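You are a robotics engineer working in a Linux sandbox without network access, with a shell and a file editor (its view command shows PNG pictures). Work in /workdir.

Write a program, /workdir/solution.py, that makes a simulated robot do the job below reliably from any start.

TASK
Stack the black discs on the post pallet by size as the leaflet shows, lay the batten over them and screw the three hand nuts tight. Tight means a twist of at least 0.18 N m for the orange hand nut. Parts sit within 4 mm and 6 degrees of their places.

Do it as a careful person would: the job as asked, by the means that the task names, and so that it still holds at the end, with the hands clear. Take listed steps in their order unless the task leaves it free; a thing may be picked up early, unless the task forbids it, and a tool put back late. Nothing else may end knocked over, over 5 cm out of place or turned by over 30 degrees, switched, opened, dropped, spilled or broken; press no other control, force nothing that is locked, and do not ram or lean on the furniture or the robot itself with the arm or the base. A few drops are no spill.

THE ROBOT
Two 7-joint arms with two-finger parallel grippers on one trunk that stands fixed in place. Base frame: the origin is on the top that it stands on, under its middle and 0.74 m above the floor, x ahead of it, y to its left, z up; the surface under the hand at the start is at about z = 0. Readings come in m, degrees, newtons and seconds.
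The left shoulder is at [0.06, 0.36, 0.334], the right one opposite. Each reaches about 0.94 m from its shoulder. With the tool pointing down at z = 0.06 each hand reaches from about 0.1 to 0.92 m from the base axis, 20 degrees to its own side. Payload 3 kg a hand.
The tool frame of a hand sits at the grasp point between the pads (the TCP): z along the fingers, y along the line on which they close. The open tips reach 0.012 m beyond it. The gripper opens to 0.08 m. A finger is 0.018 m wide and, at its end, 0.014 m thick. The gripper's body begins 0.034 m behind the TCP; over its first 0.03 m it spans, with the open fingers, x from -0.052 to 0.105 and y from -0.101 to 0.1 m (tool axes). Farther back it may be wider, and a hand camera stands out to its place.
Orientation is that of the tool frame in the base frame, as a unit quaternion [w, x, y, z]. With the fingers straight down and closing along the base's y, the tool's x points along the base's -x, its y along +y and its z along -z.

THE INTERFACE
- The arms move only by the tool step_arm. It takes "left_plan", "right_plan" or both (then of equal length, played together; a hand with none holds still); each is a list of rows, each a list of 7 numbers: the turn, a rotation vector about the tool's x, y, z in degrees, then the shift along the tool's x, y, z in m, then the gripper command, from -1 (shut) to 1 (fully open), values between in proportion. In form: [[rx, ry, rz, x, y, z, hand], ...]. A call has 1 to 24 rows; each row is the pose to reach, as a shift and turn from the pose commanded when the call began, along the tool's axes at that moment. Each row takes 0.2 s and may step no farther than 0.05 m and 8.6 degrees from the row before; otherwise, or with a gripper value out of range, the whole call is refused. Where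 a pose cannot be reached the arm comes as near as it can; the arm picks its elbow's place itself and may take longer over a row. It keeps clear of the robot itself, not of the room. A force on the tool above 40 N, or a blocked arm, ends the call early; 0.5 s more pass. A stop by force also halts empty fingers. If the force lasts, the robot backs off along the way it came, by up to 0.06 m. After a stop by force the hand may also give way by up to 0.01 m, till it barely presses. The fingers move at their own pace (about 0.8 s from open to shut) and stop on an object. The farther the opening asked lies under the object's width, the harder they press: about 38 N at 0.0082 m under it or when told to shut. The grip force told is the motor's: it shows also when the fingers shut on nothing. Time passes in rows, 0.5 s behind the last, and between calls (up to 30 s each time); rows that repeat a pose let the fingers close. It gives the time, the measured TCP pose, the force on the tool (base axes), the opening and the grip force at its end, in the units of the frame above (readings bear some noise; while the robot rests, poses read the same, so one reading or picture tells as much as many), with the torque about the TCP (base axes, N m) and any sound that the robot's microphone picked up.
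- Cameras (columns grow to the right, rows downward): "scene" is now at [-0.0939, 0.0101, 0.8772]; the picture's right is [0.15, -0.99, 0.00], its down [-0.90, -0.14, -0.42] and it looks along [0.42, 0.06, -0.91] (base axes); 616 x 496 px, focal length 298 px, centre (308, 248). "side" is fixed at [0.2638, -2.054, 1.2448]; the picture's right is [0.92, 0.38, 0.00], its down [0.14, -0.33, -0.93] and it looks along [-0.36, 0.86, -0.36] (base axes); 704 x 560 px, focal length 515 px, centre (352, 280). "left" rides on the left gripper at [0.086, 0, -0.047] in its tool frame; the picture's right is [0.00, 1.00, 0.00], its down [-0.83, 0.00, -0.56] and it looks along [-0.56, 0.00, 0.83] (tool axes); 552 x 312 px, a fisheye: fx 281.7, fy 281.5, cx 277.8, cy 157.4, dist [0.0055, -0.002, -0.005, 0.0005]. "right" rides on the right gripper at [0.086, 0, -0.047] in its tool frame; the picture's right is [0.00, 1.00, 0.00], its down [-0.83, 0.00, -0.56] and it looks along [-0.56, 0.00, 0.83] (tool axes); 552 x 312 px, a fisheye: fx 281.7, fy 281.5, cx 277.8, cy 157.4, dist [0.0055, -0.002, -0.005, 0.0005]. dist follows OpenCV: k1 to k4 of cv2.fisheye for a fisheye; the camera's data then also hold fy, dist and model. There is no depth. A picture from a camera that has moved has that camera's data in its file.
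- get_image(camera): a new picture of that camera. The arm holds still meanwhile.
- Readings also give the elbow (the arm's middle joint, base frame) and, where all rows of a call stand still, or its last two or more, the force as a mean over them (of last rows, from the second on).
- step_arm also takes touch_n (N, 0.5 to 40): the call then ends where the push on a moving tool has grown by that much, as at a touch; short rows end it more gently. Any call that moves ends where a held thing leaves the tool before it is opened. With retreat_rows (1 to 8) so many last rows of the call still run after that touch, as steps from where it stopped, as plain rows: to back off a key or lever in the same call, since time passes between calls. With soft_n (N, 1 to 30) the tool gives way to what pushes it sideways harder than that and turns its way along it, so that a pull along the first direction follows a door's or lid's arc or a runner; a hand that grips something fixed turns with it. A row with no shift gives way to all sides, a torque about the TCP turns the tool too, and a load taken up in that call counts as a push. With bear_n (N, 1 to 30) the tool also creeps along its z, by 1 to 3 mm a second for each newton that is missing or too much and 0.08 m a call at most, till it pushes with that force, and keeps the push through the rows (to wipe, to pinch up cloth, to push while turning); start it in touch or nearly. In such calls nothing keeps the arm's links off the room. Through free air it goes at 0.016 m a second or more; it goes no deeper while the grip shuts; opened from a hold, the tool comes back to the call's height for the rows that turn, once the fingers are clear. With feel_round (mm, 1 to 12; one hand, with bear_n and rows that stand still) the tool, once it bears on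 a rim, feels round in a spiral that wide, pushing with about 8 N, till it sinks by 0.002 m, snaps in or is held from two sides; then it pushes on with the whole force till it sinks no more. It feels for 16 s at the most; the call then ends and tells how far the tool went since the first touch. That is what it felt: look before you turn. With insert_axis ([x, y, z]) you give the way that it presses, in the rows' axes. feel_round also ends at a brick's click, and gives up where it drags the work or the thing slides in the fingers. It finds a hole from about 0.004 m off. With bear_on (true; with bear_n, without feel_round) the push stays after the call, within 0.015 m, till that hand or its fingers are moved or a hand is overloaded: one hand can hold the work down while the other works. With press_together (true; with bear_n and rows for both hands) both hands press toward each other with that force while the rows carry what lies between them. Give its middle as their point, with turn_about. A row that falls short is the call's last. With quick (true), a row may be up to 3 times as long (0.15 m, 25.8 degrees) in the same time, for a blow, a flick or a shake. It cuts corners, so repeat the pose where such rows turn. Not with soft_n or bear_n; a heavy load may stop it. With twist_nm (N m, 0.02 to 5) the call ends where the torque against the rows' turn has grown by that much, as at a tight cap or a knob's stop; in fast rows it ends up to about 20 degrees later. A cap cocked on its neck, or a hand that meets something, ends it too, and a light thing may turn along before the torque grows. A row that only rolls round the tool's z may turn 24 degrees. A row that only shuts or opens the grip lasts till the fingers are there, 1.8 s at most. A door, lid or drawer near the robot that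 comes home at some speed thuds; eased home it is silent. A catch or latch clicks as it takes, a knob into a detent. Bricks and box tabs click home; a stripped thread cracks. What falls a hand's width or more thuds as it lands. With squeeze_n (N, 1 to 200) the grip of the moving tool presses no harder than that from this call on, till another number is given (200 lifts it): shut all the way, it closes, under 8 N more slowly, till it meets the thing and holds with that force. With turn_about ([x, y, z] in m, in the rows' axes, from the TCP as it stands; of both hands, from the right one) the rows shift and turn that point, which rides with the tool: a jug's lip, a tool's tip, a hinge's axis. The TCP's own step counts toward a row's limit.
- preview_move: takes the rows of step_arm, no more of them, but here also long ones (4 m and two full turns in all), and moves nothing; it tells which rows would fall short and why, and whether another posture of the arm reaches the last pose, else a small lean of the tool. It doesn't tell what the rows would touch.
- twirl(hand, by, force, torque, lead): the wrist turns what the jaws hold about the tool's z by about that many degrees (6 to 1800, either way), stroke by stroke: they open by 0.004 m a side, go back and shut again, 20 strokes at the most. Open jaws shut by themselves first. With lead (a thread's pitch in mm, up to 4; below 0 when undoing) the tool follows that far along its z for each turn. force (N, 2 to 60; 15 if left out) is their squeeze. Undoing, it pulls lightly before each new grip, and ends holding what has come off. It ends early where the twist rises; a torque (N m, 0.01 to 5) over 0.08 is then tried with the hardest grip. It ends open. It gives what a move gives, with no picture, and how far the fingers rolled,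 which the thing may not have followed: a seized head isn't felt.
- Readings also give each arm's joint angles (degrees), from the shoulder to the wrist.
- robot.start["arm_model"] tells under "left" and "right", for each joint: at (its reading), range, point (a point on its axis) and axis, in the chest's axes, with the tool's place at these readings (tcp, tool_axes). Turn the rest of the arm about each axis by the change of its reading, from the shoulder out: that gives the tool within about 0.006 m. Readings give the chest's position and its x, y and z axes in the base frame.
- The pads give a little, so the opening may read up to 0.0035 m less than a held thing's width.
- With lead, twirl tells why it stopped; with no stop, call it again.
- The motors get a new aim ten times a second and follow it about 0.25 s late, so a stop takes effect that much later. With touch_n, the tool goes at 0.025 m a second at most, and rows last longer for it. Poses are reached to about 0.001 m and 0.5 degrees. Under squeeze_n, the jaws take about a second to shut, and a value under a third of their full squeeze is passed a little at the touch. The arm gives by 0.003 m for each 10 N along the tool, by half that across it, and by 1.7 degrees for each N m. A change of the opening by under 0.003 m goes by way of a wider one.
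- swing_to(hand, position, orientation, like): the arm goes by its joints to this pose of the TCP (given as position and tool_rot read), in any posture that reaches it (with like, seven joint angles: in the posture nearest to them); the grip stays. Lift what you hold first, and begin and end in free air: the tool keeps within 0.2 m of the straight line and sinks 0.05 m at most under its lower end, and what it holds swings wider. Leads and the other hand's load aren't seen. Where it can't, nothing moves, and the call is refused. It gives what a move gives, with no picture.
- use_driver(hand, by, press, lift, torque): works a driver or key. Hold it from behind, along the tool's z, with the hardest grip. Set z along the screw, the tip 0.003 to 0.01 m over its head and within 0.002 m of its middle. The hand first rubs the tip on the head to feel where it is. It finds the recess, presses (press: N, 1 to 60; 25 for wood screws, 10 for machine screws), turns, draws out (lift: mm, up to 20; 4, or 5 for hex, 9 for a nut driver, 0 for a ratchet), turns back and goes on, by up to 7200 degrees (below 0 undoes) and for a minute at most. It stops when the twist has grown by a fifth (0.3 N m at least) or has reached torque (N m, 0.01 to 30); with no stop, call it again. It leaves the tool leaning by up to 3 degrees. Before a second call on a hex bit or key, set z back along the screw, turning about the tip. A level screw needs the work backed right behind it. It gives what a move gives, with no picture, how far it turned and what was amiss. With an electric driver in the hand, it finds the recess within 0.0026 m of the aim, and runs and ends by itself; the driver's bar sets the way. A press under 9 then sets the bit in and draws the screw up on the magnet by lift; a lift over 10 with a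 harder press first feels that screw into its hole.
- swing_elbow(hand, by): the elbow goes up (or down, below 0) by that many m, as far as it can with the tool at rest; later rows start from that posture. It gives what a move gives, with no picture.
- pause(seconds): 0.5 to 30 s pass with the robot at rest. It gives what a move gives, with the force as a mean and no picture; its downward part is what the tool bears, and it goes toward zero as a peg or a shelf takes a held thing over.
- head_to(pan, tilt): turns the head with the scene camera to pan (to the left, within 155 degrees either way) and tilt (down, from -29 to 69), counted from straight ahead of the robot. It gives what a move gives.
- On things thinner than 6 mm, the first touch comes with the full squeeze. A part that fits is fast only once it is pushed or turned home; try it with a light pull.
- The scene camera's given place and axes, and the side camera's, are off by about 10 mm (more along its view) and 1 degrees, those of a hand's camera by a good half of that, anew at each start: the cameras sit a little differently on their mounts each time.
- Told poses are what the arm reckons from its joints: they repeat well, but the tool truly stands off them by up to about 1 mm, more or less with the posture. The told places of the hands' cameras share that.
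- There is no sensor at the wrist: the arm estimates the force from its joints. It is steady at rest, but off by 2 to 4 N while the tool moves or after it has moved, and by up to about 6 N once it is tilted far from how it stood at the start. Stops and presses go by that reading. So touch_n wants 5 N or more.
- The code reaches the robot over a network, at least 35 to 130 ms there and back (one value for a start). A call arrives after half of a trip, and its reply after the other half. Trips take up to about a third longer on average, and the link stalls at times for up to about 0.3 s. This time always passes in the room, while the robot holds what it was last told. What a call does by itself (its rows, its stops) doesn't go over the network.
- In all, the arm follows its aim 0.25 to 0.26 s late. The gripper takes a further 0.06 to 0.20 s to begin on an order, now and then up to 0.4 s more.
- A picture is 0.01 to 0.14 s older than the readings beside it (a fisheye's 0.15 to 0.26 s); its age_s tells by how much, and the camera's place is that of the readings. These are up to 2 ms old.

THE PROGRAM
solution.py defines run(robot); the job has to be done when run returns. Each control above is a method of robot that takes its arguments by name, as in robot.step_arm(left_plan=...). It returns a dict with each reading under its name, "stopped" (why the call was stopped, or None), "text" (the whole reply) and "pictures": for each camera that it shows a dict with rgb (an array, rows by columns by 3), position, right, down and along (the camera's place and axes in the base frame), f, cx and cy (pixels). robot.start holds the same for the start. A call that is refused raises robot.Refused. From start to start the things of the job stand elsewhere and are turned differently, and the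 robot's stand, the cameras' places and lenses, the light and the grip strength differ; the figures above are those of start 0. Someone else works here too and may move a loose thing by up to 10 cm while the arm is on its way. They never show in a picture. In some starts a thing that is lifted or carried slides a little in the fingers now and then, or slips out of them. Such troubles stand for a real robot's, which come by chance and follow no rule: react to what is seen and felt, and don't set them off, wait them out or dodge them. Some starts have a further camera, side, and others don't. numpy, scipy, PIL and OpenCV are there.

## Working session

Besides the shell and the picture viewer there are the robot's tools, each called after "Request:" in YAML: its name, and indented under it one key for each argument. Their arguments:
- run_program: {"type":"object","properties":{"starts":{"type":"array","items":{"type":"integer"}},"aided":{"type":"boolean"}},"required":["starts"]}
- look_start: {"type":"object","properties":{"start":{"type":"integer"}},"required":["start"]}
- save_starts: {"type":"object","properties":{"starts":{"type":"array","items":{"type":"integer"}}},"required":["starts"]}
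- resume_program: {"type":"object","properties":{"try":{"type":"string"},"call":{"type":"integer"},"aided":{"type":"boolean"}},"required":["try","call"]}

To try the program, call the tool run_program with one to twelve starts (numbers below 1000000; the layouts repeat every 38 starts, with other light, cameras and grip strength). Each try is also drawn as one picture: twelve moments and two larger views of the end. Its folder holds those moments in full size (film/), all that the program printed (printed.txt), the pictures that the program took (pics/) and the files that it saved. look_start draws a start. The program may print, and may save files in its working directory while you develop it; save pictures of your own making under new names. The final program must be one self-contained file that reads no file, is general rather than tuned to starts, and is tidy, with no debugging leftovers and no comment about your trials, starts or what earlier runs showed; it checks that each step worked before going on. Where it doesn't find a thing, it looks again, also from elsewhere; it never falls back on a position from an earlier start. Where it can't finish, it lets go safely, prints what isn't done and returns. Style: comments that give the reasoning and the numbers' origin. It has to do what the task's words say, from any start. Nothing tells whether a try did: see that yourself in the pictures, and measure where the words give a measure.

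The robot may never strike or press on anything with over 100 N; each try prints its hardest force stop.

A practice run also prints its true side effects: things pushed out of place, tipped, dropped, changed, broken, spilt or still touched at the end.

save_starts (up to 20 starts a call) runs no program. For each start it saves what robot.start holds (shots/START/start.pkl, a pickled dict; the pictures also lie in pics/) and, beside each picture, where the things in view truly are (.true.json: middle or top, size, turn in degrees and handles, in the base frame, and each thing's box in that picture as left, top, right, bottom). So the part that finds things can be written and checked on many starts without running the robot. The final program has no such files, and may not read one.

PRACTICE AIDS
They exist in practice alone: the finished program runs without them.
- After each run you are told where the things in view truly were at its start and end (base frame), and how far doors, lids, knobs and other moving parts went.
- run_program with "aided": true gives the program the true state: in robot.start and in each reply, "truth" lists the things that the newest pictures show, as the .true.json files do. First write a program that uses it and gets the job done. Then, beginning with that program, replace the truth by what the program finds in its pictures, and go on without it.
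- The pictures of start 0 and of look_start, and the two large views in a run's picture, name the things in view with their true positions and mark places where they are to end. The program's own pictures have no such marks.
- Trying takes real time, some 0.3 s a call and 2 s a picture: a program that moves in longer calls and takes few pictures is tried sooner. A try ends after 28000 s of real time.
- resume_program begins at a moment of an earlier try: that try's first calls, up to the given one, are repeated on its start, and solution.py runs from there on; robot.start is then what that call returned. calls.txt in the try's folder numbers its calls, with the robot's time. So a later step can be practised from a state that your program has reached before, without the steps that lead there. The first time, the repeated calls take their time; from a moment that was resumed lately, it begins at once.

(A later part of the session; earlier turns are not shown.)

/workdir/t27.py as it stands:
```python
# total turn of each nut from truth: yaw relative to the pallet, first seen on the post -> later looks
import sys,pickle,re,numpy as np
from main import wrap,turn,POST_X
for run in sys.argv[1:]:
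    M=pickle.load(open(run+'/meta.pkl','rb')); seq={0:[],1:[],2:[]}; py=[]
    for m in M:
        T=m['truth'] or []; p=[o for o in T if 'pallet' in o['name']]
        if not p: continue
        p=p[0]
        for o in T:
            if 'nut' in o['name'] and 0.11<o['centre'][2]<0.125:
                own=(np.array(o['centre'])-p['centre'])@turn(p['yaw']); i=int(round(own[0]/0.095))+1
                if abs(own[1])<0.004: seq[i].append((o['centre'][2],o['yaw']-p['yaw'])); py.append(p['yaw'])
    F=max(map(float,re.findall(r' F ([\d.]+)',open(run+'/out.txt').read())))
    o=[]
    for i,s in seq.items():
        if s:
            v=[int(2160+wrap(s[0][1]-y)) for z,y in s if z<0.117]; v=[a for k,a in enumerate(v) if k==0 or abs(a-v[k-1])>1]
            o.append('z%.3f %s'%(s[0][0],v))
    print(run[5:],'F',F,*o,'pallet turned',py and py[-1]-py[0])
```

Request:
run_program:
  starts: [126,130,140,164,178,132,133,134]
  aided: true

```text
start 126: the program ran to its end; ended at 1666 s after 951 calls; force stops 0; side effects: none; picture: runs/036_start126/film.png
truly, at the start (base frame, m): post pallet middle [0.28, 0.2, 0.062], turned -90.0 degrees; large black disc middle [0.218, -0.014, 0.01], turned -98.0 degrees; large black disc middle [0.435, 0.403, 0.01], turned -175.0 degrees; medium black disc middle [0.316, 0.449, 0.008], turned 107.0 degrees; medium black disc middle [0.372, -0.226, 0.008], turned 22.0 degrees; medium black disc middle [0.374, 0.667, 0.008], turned -43.0 degrees; small black disc middle [0.193, 0.569, 0.006], turned -16.0 degrees; small black disc middle [0.397, -0.097, 0.006], turned 62.0 degrees; small black disc middle [0.352, -0.026, 0.006], turned -91.0 degrees; small black disc middle [0.415, 0.584, 0.006], turned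 -141.0 degrees; small black disc middle [0.309, -0.11, 0.006], turned -146.0 degrees; clamp batten middle [0.031, 0.198, 0.006], turned -10.0 degrees; leaflet middle [0.552, 0.142, 0.133], turned -90.0 degrees
truly, at the end (base frame, m): post pallet middle [0.279, 0.199, 0.062], turned -91.0 degrees; large black disc middle [0.281, 0.295, 0.084], turned 77.0 degrees; large black disc middle [0.281, 0.294, 0.044], turned -144.0 degrees; large black disc middle [0.281, 0.295, 0.064], turned 159.0 degrees; medium black disc middle [0.279, 0.2, 0.086], turned 12.0 degrees; clamp batten middle [0.279, 0.2, 0.1], turned -91.0 degrees; orange hand nut middle [0.279, 0.199, 0.114], turned 156.0 degrees; orange hand nut middle [0.276, 0.104, 0.114], turned 8.0 degrees; orange hand nut middle [0.281, 0.294, 0.114], turned 64.0 degrees
put on small disc 4: it slipped from the fingers
put on the nut on the large post: it has slid in the fingers
Done.

start 130: the program ran to its end; ended at 1185 s after 704 calls; force stops 0; side effects: none; picture: runs/036_start130/film.png
truly, at the start (base frame, m): post pallet middle [0.396, 0.098, 0.062], turned -91.0 degrees; large black disc middle [0.167, 0.46, 0.01], turned 41.0 degrees; large black disc middle [0.379, -0.14, 0.01], turned 96.0 degrees; large black disc middle [0.493, 0.307, 0.01], turned 93.0 degrees; medium black disc middle [0.294, -0.158, 0.008], turned -1.0 degrees; medium black disc middle [0.299, 0.311, 0.008], turned -73.0 degrees; medium black disc middle [0.517, -0.258, 0.008], turned -171.0 degrees; medium black disc middle [0.292, 0.473, 0.008], turned 85.0 degrees; small black disc middle [0.41, 0.303, 0.006], turned -169.0 degrees; small black disc middle [0.351, -0.255, 0.006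], turned 43.0 degrees; small black disc middle [0.46, -0.126, 0.006], turned -92.0 degrees; small black disc middle [0.399, 0.377, 0.006], turned -125.0 degrees; small black disc middle [0.417, -0.357, 0.006], turned 169.0 degrees; clamp batten middle [0.23, 0.115, 0.006], turned -68.0 degrees; orange hand nut middle [0.086, -0.006, 0.008], turned -120.0 degrees; orange hand nut middle [0.152, -0.128, 0.008], turned -71.0 degrees
truly, at the end (base frame, m): post pallet middle [0.398, 0.099, 0.062], turned -93.0 degrees; large black disc middle [0.403, 0.194, 0.084], turned -40.0 degrees; large black disc middle [0.403, 0.193, 0.044], turned 123.0 degrees; large black disc middle [0.403, 0.193, 0.064], turned 150.0 degrees; medium black disc middle [0.399, 0.098, 0.041], turned 27.0 degrees; medium black disc middle [0.399, 0.099, 0.056], turned -75.0 degrees; medium black disc middle [0.398, 0.098, 0.071], turned -173.0 degrees; medium black disc middle [0.399, 0.098, 0.086], turned 13.0 degrees; small black disc middle [0.394, 0.003, 0.076], turned -97.0 degrees; small black disc middle [0.395, 0.003, 0.04], turned 71.0 degrees; small black disc middle [0.394, 0.003, 0.064], turned -64.0 degrees; small black disc middle [0.394, 0.003, 0.052], turned -173.0 degrees; small black disc middle [0.395, 0.004, 0.088], turned -134.0 degrees; clamp batten middle [0.398, 0.1, 0.1], turned -92.0 degrees; orange hand nut middle [0.394, 0.004, 0.114], turned -25.0 degrees; orange hand nut middle [0.402, 0.194, 0.114], turned -68.0 degrees
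put on the nut on the small post: it has slid in the fingers
Done.

start 140: the program ran to its end; ended at 1603 s after 959 calls; force stops 0; side effects: none; picture: runs/036_start140/film.png
truly, at the start (base frame, m): post pallet middle [0.302, -0.084, 0.062], turned -91.0 degrees; large black disc middle [0.375, -0.301, 0.01], turned 71.0 degrees; large black disc middle [0.366, 0.153, 0.01], turned 108.0 degrees; medium black disc middle [0.174, -0.381, 0.008], turned -174.0 degrees; medium black disc middle [0.27, 0.149, 0.008], turned -45.0 degrees; medium black disc middle [0.354, -0.422, 0.008], turned 150.0 degrees; medium black disc middle [0.316, 0.4, 0.008], turned 151.0 degrees; small black disc middle [0.28, -0.502, 0.006], turned -177.0 degrees; small black disc middle [0.448, -0.435, 0.006], turned 77.0 degrees; small black disc middle [0.389, 0.281, 0.006], turned 71.0 degrees; small black disc middle [0.261, -0.639, 0.006], turned -115.0 degrees; clamp batten middle [0.156, -0.072, 0.006], turned -77.0 degrees; orange hand nut middle [0.184, -0.233, 0.008], turned 75.0 degrees; orange hand nut middle [0.288, -0.291, 0.008], turned 50.0 degrees; leaflet middle [0.546, -0.135, 0.133], turned -87.0 degrees
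truly, at the end (base frame, m): post pallet middle [0.3, -0.081, 0.062], turned -95.0 degrees; large black disc middle [0.309, 0.013, 0.084], turned 103.0 degrees; large black disc middle [0.31, 0.014, 0.064], turned 103.0 degrees; large black disc middle [0.309, 0.013, 0.044], turned 73.0 degrees; medium black disc middle [0.301, -0.081, 0.086], turned -60.0 degrees; medium black disc middle [0.299, -0.081, 0.041], turned -95.0 degrees; medium black disc middle [0.301, -0.081, 0.056], turned -149.0 degrees; medium black disc middle [0.3, -0.082, 0.071], turned 84.0 degrees; small black disc middle [0.292, -0.176, 0.088], turned 96.0 degrees; small black disc middle [0.292, -0.176, 0.052], turned -130.0 degrees; small black disc middle [0.293, -0.176, 0.064], turned 108.0 degrees; small black disc middle [0.293, -0.176, 0.04], turned 20.0 degrees; small black disc middle [0.292, -0.176, 0.076], turned -23.0 degrees; clamp batten middle [0.3, -0.082, 0.1], turned 85.0 degrees; orange hand nut middle [0.3, -0.081, 0.114], turned 145.0 degrees; orange hand nut middle [0.309, 0.013, 0.114], turned -106.0 degrees
put on large disc 2: it slipped from the fingers
put on medium disc 2: it slipped from the fingers
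put on medium disc 4: the fingers did not get down to it
put on medium disc 4: it slipped from the fingers
Done.

start 164: the program ran to its end; ended at 1693 s after 973 calls; force stops 0; side effects: none; picture: runs/036_start164/film.png
truly, at the start (base frame, m): post pallet middle [0.28, 0.2, 0.062], turned -90.0 degrees; large black disc middle [0.095, 0.629, 0.01], turned -115.0 degrees; large black disc middle [0.435, 0.403, 0.01], turned -175.0 degrees; medium black disc middle [0.316, 0.449, 0.008], turned 107.0 degrees; medium black disc middle [0.372, -0.226, 0.008], turned 22.0 degrees; medium black disc middle [0.374, 0.667, 0.008], turned -43.0 degrees; small black disc middle [0.397, -0.097, 0.006], turned 62.0 degrees; small black disc middle [0.352, -0.026, 0.006], turned -91.0 degrees; small black disc middle [0.415, 0.584, 0.006], turned -141.0 degrees; clamp batten middle [0.031, 0.198, 0.006], turned -10.0 degrees; leaflet middle [0.552, 0.142, 0.133], turned -90.0 degrees
truly, at the end (base frame, m): post pallet middle [0.278, 0.201, 0.062], turned -93.0 degrees; large black disc middle [0.282, 0.296, 0.064], turned 83.0 degrees; large black disc middle [0.282, 0.295, 0.044], turned -146.0 degrees; large black disc middle [0.282, 0.296, 0.084], turned 156.0 degrees; medium black disc middle [0.278, 0.201, 0.086], turned -43.0 degrees; medium black disc middle [0.277, 0.201, 0.056], turned 65.0 degrees; medium black disc middle [0.277, 0.201, 0.041], turned 68.0 degrees; medium black disc middle [0.277, 0.201, 0.071], turned 179.0 degrees; small black disc middle [0.274, 0.106, 0.088], turned -107.0 degrees; small black disc middle [0.273, 0.107, 0.064], turned 73.0 degrees; small black disc middle [0.273, 0.107, 0.04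], turned -77.0 degrees; small black disc middle [0.274, 0.106, 0.076], turned 134.0 degrees; small black disc middle [0.273, 0.107, 0.052], turned -119.0 degrees; clamp batten middle [0.278, 0.201, 0.1], turned 87.0 degrees; orange hand nut middle [0.282, 0.296, 0.114], turned 142.0 degrees
put on large disc 2: the left hand did not get through (stopped in row 7 (left hand): the held thing left the tool; the commanded pose is now the measured one)
put on medium disc 3: it is no longer where it was
put on medium disc 4: it has slid in the fingers
Done.

start 178: the program ran to its end; ended at 1370 s after 824 calls; force stops 0; side effects: none; picture: runs/036_start178/film.png
truly, at the start (base frame, m): post pallet middle [0.302, -0.084, 0.062], turned -91.0 degrees; large black disc middle [0.375, -0.301, 0.01], turned 71.0 degrees; large black disc middle [0.366, 0.153, 0.01], turned 108.0 degrees; medium black disc middle [0.174, -0.381, 0.008], turned -174.0 degrees; medium black disc middle [0.27, 0.149, 0.008], turned -45.0 degrees; medium black disc middle [0.354, -0.422, 0.008], turned 150.0 degrees; medium black disc middle [0.316, 0.4, 0.008], turned 151.0 degrees; small black disc middle [0.209, 0.234, 0.006], turned 125.0 degrees; small black disc middle [0.28, -0.502, 0.006], turned -177.0 degrees; small black disc middle [0.448, -0.435, 0.006], turned 77.0 degrees; small black disc middle [0.389, 0.281, 0.006], turned 71.0 degrees; small black disc middle [0.261, -0.639, 0.006], turned -115.0 degrees; clamp batten middle [0.156, -0.072, 0.006], turned -77.0 degrees; orange hand nut middle [0.184, -0.233, 0.008], turned 75.0 degrees; orange hand nut middle [0.288, -0.291, 0.008], turned 50.0 degrees; leaflet middle [0.546, -0.135,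 0.133], turned -87.0 degrees
truly, at the end (base frame, m): post pallet middle [0.302, -0.084, 0.062], turned -92.0 degrees; large black disc middle [0.305, 0.01, 0.084], turned 104.0 degrees; large black disc middle [0.305, 0.01, 0.064], turned 100.0 degrees; large black disc middle [0.305, 0.01, 0.044], turned 77.0 degrees; medium black disc middle [0.302, -0.085, 0.086], turned -107.0 degrees; medium black disc middle [0.301, -0.084, 0.041], turned -91.0 degrees; medium black disc middle [0.302, -0.085, 0.056], turned -147.0 degrees; medium black disc middle [0.301, -0.085, 0.071], turned 87.0 degrees; small black disc middle [0.299, -0.179, 0.088], turned 100.0 degrees; small black disc middle [0.299, -0.179, 0.052], turned -121.0 degrees; small black disc middle [0.298, -0.179, 0.064], turned 97.0 degrees; small black disc middle [0.299, -0.18, 0.04], turned 24.0 degrees; small black disc middle [0.299, -0.179, 0.076], turned -40.0 degrees; clamp batten middle [0.302, -0.084, 0.1], turned -92.0 degrees; orange hand nut middle [0.302, -0.084, 0.114], turned 153.0 degrees; orange hand nut middle [0.304, 0.011, 0.114], turned -95.0 degrees
put on medium disc 4: the fingers did not get down to it
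Done.

start 132: the program ran to its end; ended at 1052 s after 640 calls; force stops 0; side effects: none; picture: runs/036_start132/film.png
truly, at the start (base frame, m): post pallet middle [0.373, 0.074, 0.062], turned -85.0 degrees; large black disc middle [0.18, 0.426, 0.01], turned -144.0 degrees; large black disc middle [0.378, -0.154, 0.01], turned 96.0 degrees; large black disc middle [0.485, 0.295, 0.01], turned 108.0 degrees; medium black disc middle [0.292, -0.216, 0.008], turned 163.0 degrees; medium black disc middle [0.388, 0.291, 0.008], turned 96.0 degrees; medium black disc middle [0.584, -0.274, 0.008], turned 173.0 degrees; medium black disc middle [0.409, 0.516, 0.008], turned -98.0 degrees; small black disc middle [0.498, 0.398, 0.006], turned 5.0 degrees; small black disc middle [0.454, -0.179, 0.006], turned -161.0 degrees; small black disc middle [0.542, -0.189, 0.006], turned 147.0 degrees; small black disc middle [0.636, 0.424, 0.006], turned -158.0 degrees; small black disc middle [0.325, -0.307, 0.006], turned -34.0 degrees; clamp batten middle [0.218, 0.154, 0.006], turned -90.0 degrees; orange hand nut middle [0.252, -0.044, 0.008], turned 89.0 degrees; orange hand nut middle [0.193, -0.129, 0.008], turned 78.0 degrees
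truly, at the end (base frame, m): post pallet middle [0.374, 0.072, 0.062], turned -87.0 degrees; large black disc middle [0.37, 0.167, 0.084], turned 172.0 degrees; large black disc middle [0.37, 0.167, 0.064], turned 144.0 degrees; large black disc middle [0.37, 0.167, 0.044], turned 66.0 degrees; medium black disc middle [0.375, 0.072, 0.056], turned -179.0 degrees; medium black disc middle [0.375, 0.072, 0.071], turned 159.0 degrees; medium black disc middle [0.374, 0.072, 0.086], turned -139.0 degrees; medium black disc middle [0.375, 0.072, 0.041], turned -169.0 degrees; small black disc middle [0.381, -0.023, 0.064], turned -37.0 degrees; small black disc middle [0.38, -0.023, 0.088], turned 85.0 degrees; small black disc middle [0.38, -0.023, 0.076], turned 136.0 degrees; small black disc middle [0.38, -0.024, 0.052], turned 145.0 degrees; small black disc middle [0.38, -0.023, 0.04], turned -16.0 degrees; clamp batten middle [0.374, 0.073, 0.1], turned -86.0 degrees; orange hand nut middle [0.369, 0.167, 0.114], turned 35.0 degrees; orange hand nut middle [0.374, 0.072, 0.114], turned 68.0 degrees
put on small disc 1: it has slid in the fingers
Done.

start 133: the program ran to its end; ended at 1003 s after 598 calls; force stops 0; side effects: none; picture: runs/036_start133/film.png
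truly, at the start (base frame, m): post pallet middle [0.423, 0.098, 0.062], turned -73.0 degrees; large black disc middle [0.2, 0.495, 0.01], turned 38.0 degrees; large black disc middle [0.39, -0.141, 0.01], turned -22.0 degrees; large black disc middle [0.428, 0.329, 0.01], turned -80.0 degrees; medium black disc middle [0.279, -0.287, 0.008], turned 175.0 degrees; medium black disc middle [0.329, 0.335, 0.008], turned 76.0 degrees; medium black disc middle [0.654, -0.244, 0.008], turned -170.0 degrees; medium black disc middle [0.46, 0.534, 0.008], turned 8.0 degrees; small black disc middle [0.381, 0.457, 0.006], turned 94.0 degrees; small black disc middle [0.489, -0.213, 0.006], turned -166.0 degrees; small black disc middle [0.5, -0.109, 0.006], turned -91.0 degrees; small black disc middle [0.589, 0.427, 0.006], turned 162.0 degrees; small black disc middle [0.369, -0.328, 0.006], turned 89.0 degrees; clamp batten middle [0.231, 0.138, 0.006], turned -88.0 degrees; orange hand nut middle [0.214, -0.025, 0.008], turned -39.0 degrees; orange hand nut middle [0.201, -0.089, 0.008], turned 17.0 degrees
truly, at the end (base frame, m): post pallet middle [0.424, 0.099, 0.062], turned -74.0 degrees; large black disc middle [0.399, 0.19, 0.084], turned -44.0 degrees; large black disc middle [0.399, 0.19, 0.064], turned -21.0 degrees; large black disc middle [0.399, 0.19, 0.044], turned -110.0 degrees; medium black disc middle [0.425, 0.099, 0.056], turned -153.0 degrees; medium black disc middle [0.425, 0.099, 0.071], turned 62.0 degrees; medium black disc middle [0.424, 0.099, 0.086], turned -123.0 degrees; medium black disc middle [0.423, 0.098, 0.041], turned -51.0 degrees; small black disc middle [0.451, 0.007, 0.076], turned 34.0 degrees; small black disc middle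 [0.45, 0.007, 0.04], turned -136.0 degrees; small black disc middle [0.451, 0.007, 0.052], turned -150.0 degrees; small black disc middle [0.451, 0.008, 0.088], turned -137.0 degrees; small black disc middle [0.451, 0.007, 0.064], turned 130.0 degrees; clamp batten middle [0.425, 0.099, 0.1], turned -74.0 degrees; orange hand nut middle [0.398, 0.19, 0.114], turned -91.0 degrees; orange hand nut middle [0.424, 0.099, 0.114], turned 7.0 degrees
Done.

start 134: the program ran to its end; ended at 1120 s after 634 calls; force stops 0; side effects: none; picture: runs/036_start134/film.png
truly, at the start (base frame, m): post pallet middle [0.423, 0.015, 0.062], turned -91.0 degrees; large black disc middle [0.205, 0.332, 0.01], turned -171.0 degrees; large black disc middle [0.293, -0.162, 0.01], turned 91.0 degrees; large black disc middle [0.474, 0.242, 0.01], turned 114.0 degrees; medium black disc middle [0.318, -0.43, 0.008], turned -179.0 degrees; medium black disc middle [0.327, 0.258, 0.008], turned -159.0 degrees; medium black disc middle [0.541, -0.325, 0.008], turned -110.0 degrees; small black disc middle [0.364, 0.343, 0.006], turned -139.0 degrees; small black disc middle [0.371, -0.292, 0.006], turned 110.0 degrees; small black disc middle [0.392, -0.197, 0.006], turned -107.0 degrees; small black disc middle [0.483, 0.35, 0.006], turned -135.0 degrees; small black disc middle [0.284, -0.326, 0.006], turned -7.0 degrees; clamp batten middle [0.185, 0.017, 0.006], turned 63.0 degrees; orange hand nut middle [0.199, -0.221, 0.008], turned -144.0 degrees; orange hand nut middle [0.298, -0.238, 0.008], turned 73.0 degrees; orange hand nut middle [0.208, 0.246, 0.008], turned 72.0 degrees
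truly, at the end (base frame, m): post pallet middle [0.422, 0.018, 0.062], turned -93.0 degrees; large black disc middle [0.428, 0.113, 0.084], turned 142.0 degrees; large black disc middle [0.427, 0.113, 0.064], turned 118.0 degrees; large black disc middle [0.427, 0.113, 0.044], turned 82.0 degrees; medium black disc middle [0.422, 0.019, 0.071], turned -119.0 degrees; medium black disc middle [0.422, 0.019, 0.056], turned 167.0 degrees; medium black disc middle [0.422, 0.019, 0.041], turned -68.0 degrees; medium black disc middle [0.422, 0.018, 0.086], turned -73.0 degrees; small black disc middle [0.417, -0.077, 0.088], turned 174.0 degrees; small black disc middle [0.417, -0.077, 0.064], turned 123.0 degrees; small black disc middle [0.416, -0.076, 0.076], turned -169.0 degrees; small black disc middle [0.417, -0.077, 0.052], turned 177.0 degrees; small black disc middle [0.417, -0.076, 0.04], turned 21.0 degrees; clamp batten middle [0.422, 0.019, 0.1], turned 87.0 degrees; orange hand nut middle [0.422, 0.018, 0.114], turned -96.0 degrees; orange hand nut middle [0.427, 0.113, 0.114], turned 61.0 degrees
Done.
```

```bash
cd /workdir && ls runs | tail -12 && python3 t27.py runs/036_* 2>&1 | tail -40
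```

```text
035_start128
035_start129
035_start130
035_start131
036_start126
036_start130
036_start132
036_start133
036_start134
036_start140
036_start164
036_start178
036_start126 F 23.4 z0.121 [] z0.121 [2193, 2199] z0.121 [2203, 2205] pallet turned -1.0
036_start130 F 40.6 z0.121 [2197, 2199] z0.121 [2205] pallet turned -2.0
036_start132 F 37.4 z0.121 [2201] z0.121 [2199, 2202] pallet turned -2.0
036_start133 F 23.7 z0.121 [2197] z0.121 [2198] pallet turned -1.0
036_start134 F 35.7 z0.121 [2197] z0.121 [2196, 2200] pallet turned -2.0
036_start140 F 40.6 z0.121 [2196, 2205] z0.121 [2201, 2205] pallet turned -4.0
036_start164 F 23.6 z0.121 [] z0.121 [2200] z0.121 [2201, 2208] pallet turned -3.0
036_start178 F 26.6 z0.121 [2197] z0.121 [2198, 2200] pallet turned -1.0
```

```bash
cd /workdir && cat build.sh && cat dev_aside.py && wc -l src/*.py
```

```text
#!/bin/bash
# usage: build.sh [extra dev file ...]
cd /workdir; cat src/[a-z]_*.py > main.py; cat main.py "$@" > solution.py; python3 -m pyflakes main.py 2>/dev/null; python3 -c "import ast;ast.parse(open('solution.py').read())"

_lo=Table.look_over
def _look_over(t,hand,seat,grasp=None):
    if grasp and seat.kind=='batten':
        was=t.pallet
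        for P,R in t.views_of_seat(hand,seat)[1:3]:
            t.move(hand,P,R); sh=t.shoot(hand); t.locate_pallet(hand,sh,seat,[grasp.part_at(*sh.pose)]); t.pallet=was
    return _lo(t,hand,seat,grasp)
Table.look_over=_look_over
  106 src/a_head.py
  165 src/b_arm.py
  282 src/c_motion.py
   93 src/d_shot.py
  143 src/e_pallet.py
  215 src/f_parts.py
  110 src/f_stray.py
  200 src/g_table.py
  519 src/h_job.py
   15 src/i_run.py
 1848 total
```

```bash
cd /workdir && cat t27.py && ls runs/036_start130 && grep -n "locate" runs/036_start130/out.txt | head -40
```

```text
# total turn of each nut from truth: yaw relative to the pallet, first seen on the post -> later looks
import sys,pickle,re,numpy as np
from main import wrap,turn,POST_X
for run in sys.argv[1:]:
    M=pickle.load(open(run+'/meta.pkl','rb')); seq={0:[],1:[],2:[]}; py=[]
    for m in M:
        T=m['truth'] or []; p=[o for o in T if 'pallet' in o['name']]
        if not p: continue
        p=p[0]
        for o in T:
            if 'nut' in o['name'] and 0.11<o['centre'][2]<0.125:
                own=(np.array(o['centre'])-p['centre'])@turn(p['yaw']); i=int(round(own[0]/0.095))+1
                if abs(own[1])<0.004: seq[i].append((o['centre'][2],o['yaw']-p['yaw'])); py.append(p['yaw'])
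    F=max(map(float,re.findall(r' F ([\d.]+)',open(run+'/out.txt').read())))
    o=[]
    for i,s in seq.items():
        if s:
            v=[int(2160+wrap(s[0][1]-y)) for z,y in s if z<0.117]; v=[a for k,a in enumerate(v) if k==0 or abs(a-v[k-1])>1]
            o.append('z%.3f %s'%(s[0][0],v))
    print(run[5:],'F',F,*o,'pallet turned',py and py[-1]-py[0])
calls.txt
film
film.png
log.txt
meta.pkl
out.txt
pics
printed.txt
prints.pkl
solution.py
5:86 153   locate l 0.99 shift [-0.  -0.2] 0.1 yaw -90.9
7:94 164   locate l 0.99 shift [-0.1  0. ] -0.1 yaw -90.9
11:106 181   locate l 0.99 shift [-0.  0.] -0.0 yaw -90.9
13:116 194   locate l 0.99 shift [-0.   0.2] -0.0 yaw -90.9
19:147 237   locate l 0.98 shift [0.1 0. ] -0.0 yaw -90.9
21:154 248   locate l 0.99 shift [-0.2 -0. ] -0.0 yaw -91.0
25:166 264   locate l 0.98 shift [ 0.3 -0.4] -0.0 yaw -91.0
27:176 277   locate l 0.98 shift [0.2 0. ] -0.0 yaw -91.0
31:197 309   locate r 0.96 shift [ 0.3 -0.3] -0.2 yaw -91.2
33:207 322   locate r 0.96 shift [-0.2 -0.3] -0.0 yaw -91.2
37:219 337   locate r 0.96 shift [0.  0.3] -0.1 yaw -91.3
39:226 348   locate r 0.96 shift [-0.1 -0.2] 0.1 yaw -91.2
45:263 405   locate l 0.98 shift [-0.2  0.6] 0.2 yaw -91.0
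47:271 416   locate l 0.98 shift [0.2 0. ] 0.0 yaw -90.9
51:284 432   locate l 0.95 shift [-0.3 -0.2] -0.1 yaw -91.0
53:292 443   locate l 0.95 shift [ 0. -0.] -0.0 yaw -91.0
57:304 458   locate l 0.95 shift [0.  0.1] 0.0 yaw -91.0
59:311 469   locate l 0.95 shift [-0.1  0.1] 0.1 yaw -90.9
63:323 482   locate l 0.95 shift [ 0.  -0.2] 0.0 yaw -90.8
65:330 493   locate l 0.95 shift [ 0.2 -0.2] -0.0 yaw -90.9
69:342 510   locate l 0.95 shift [-0.3 -0. ] -0.1 yaw -91.0
71:349 521   locate l 0.95 shift [-0.   0.4] 0.1 yaw -90.9
75:367 551   locate r 0.94 shift [ 0.8 -0.6] -0.2 yaw -91.1
77:374 561   locate r 0.93 shift [0.  0.1] -0.0 yaw -91.1
81:389 578   locate r 0.94 shift [-0.2  0.2] -0.0 yaw -91.1
82:392 581   locate r 0.98 shift [0.4 0.4] 0.3 yaw -90.8
83:395 585   locate r 0.47 shift [0. 0.] 0.0 yaw -91.1
84:398 589   locate r 0.94 shift [-0.1  0.4] -0.1 yaw -91.2
86:411 608   locate r 0.96 shift [-0.3  0.2] 0.0 yaw -91.1
90:434 644   locate l 0.98 shift [-0.1  0.8] 0.2 yaw -90.9
92:442 654   locate l 0.99 shift [0.8 0.5] -0.3 yaw -91.2
98:484 731   locate l 0.99 shift [-0.2 -0.1] -0.0 yaw -91.3
100:491 739   locate l 0.98 shift [ 0.5 -0.3] 0.1 yaw -91.2
106:524 796   locate r 0.93 shift [ 0.7 -0.3] -0.3 yaw -91.5
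109:534 812   locate r 0.93 shift [-0.3  0.2] 0.1 yaw -91.4
115:574 874   locate l 0.95 shift [-0.6  0.3] 0.2 yaw -91.2
117:582 884   locate l 0.95 shift [ 0.1 -0.3] 0.1 yaw -91.1
119:585 887   locate l 0.98 shift [0.9 0.6] -0.1 yaw -91.1
120:612 965   locate l 0.98 shift [-0.1 -0.1] -0.1 yaw -91.3
121:639 1042   locate l 0.95 shift [ 0.5 -0. ] -0.2 yaw -91.4
```

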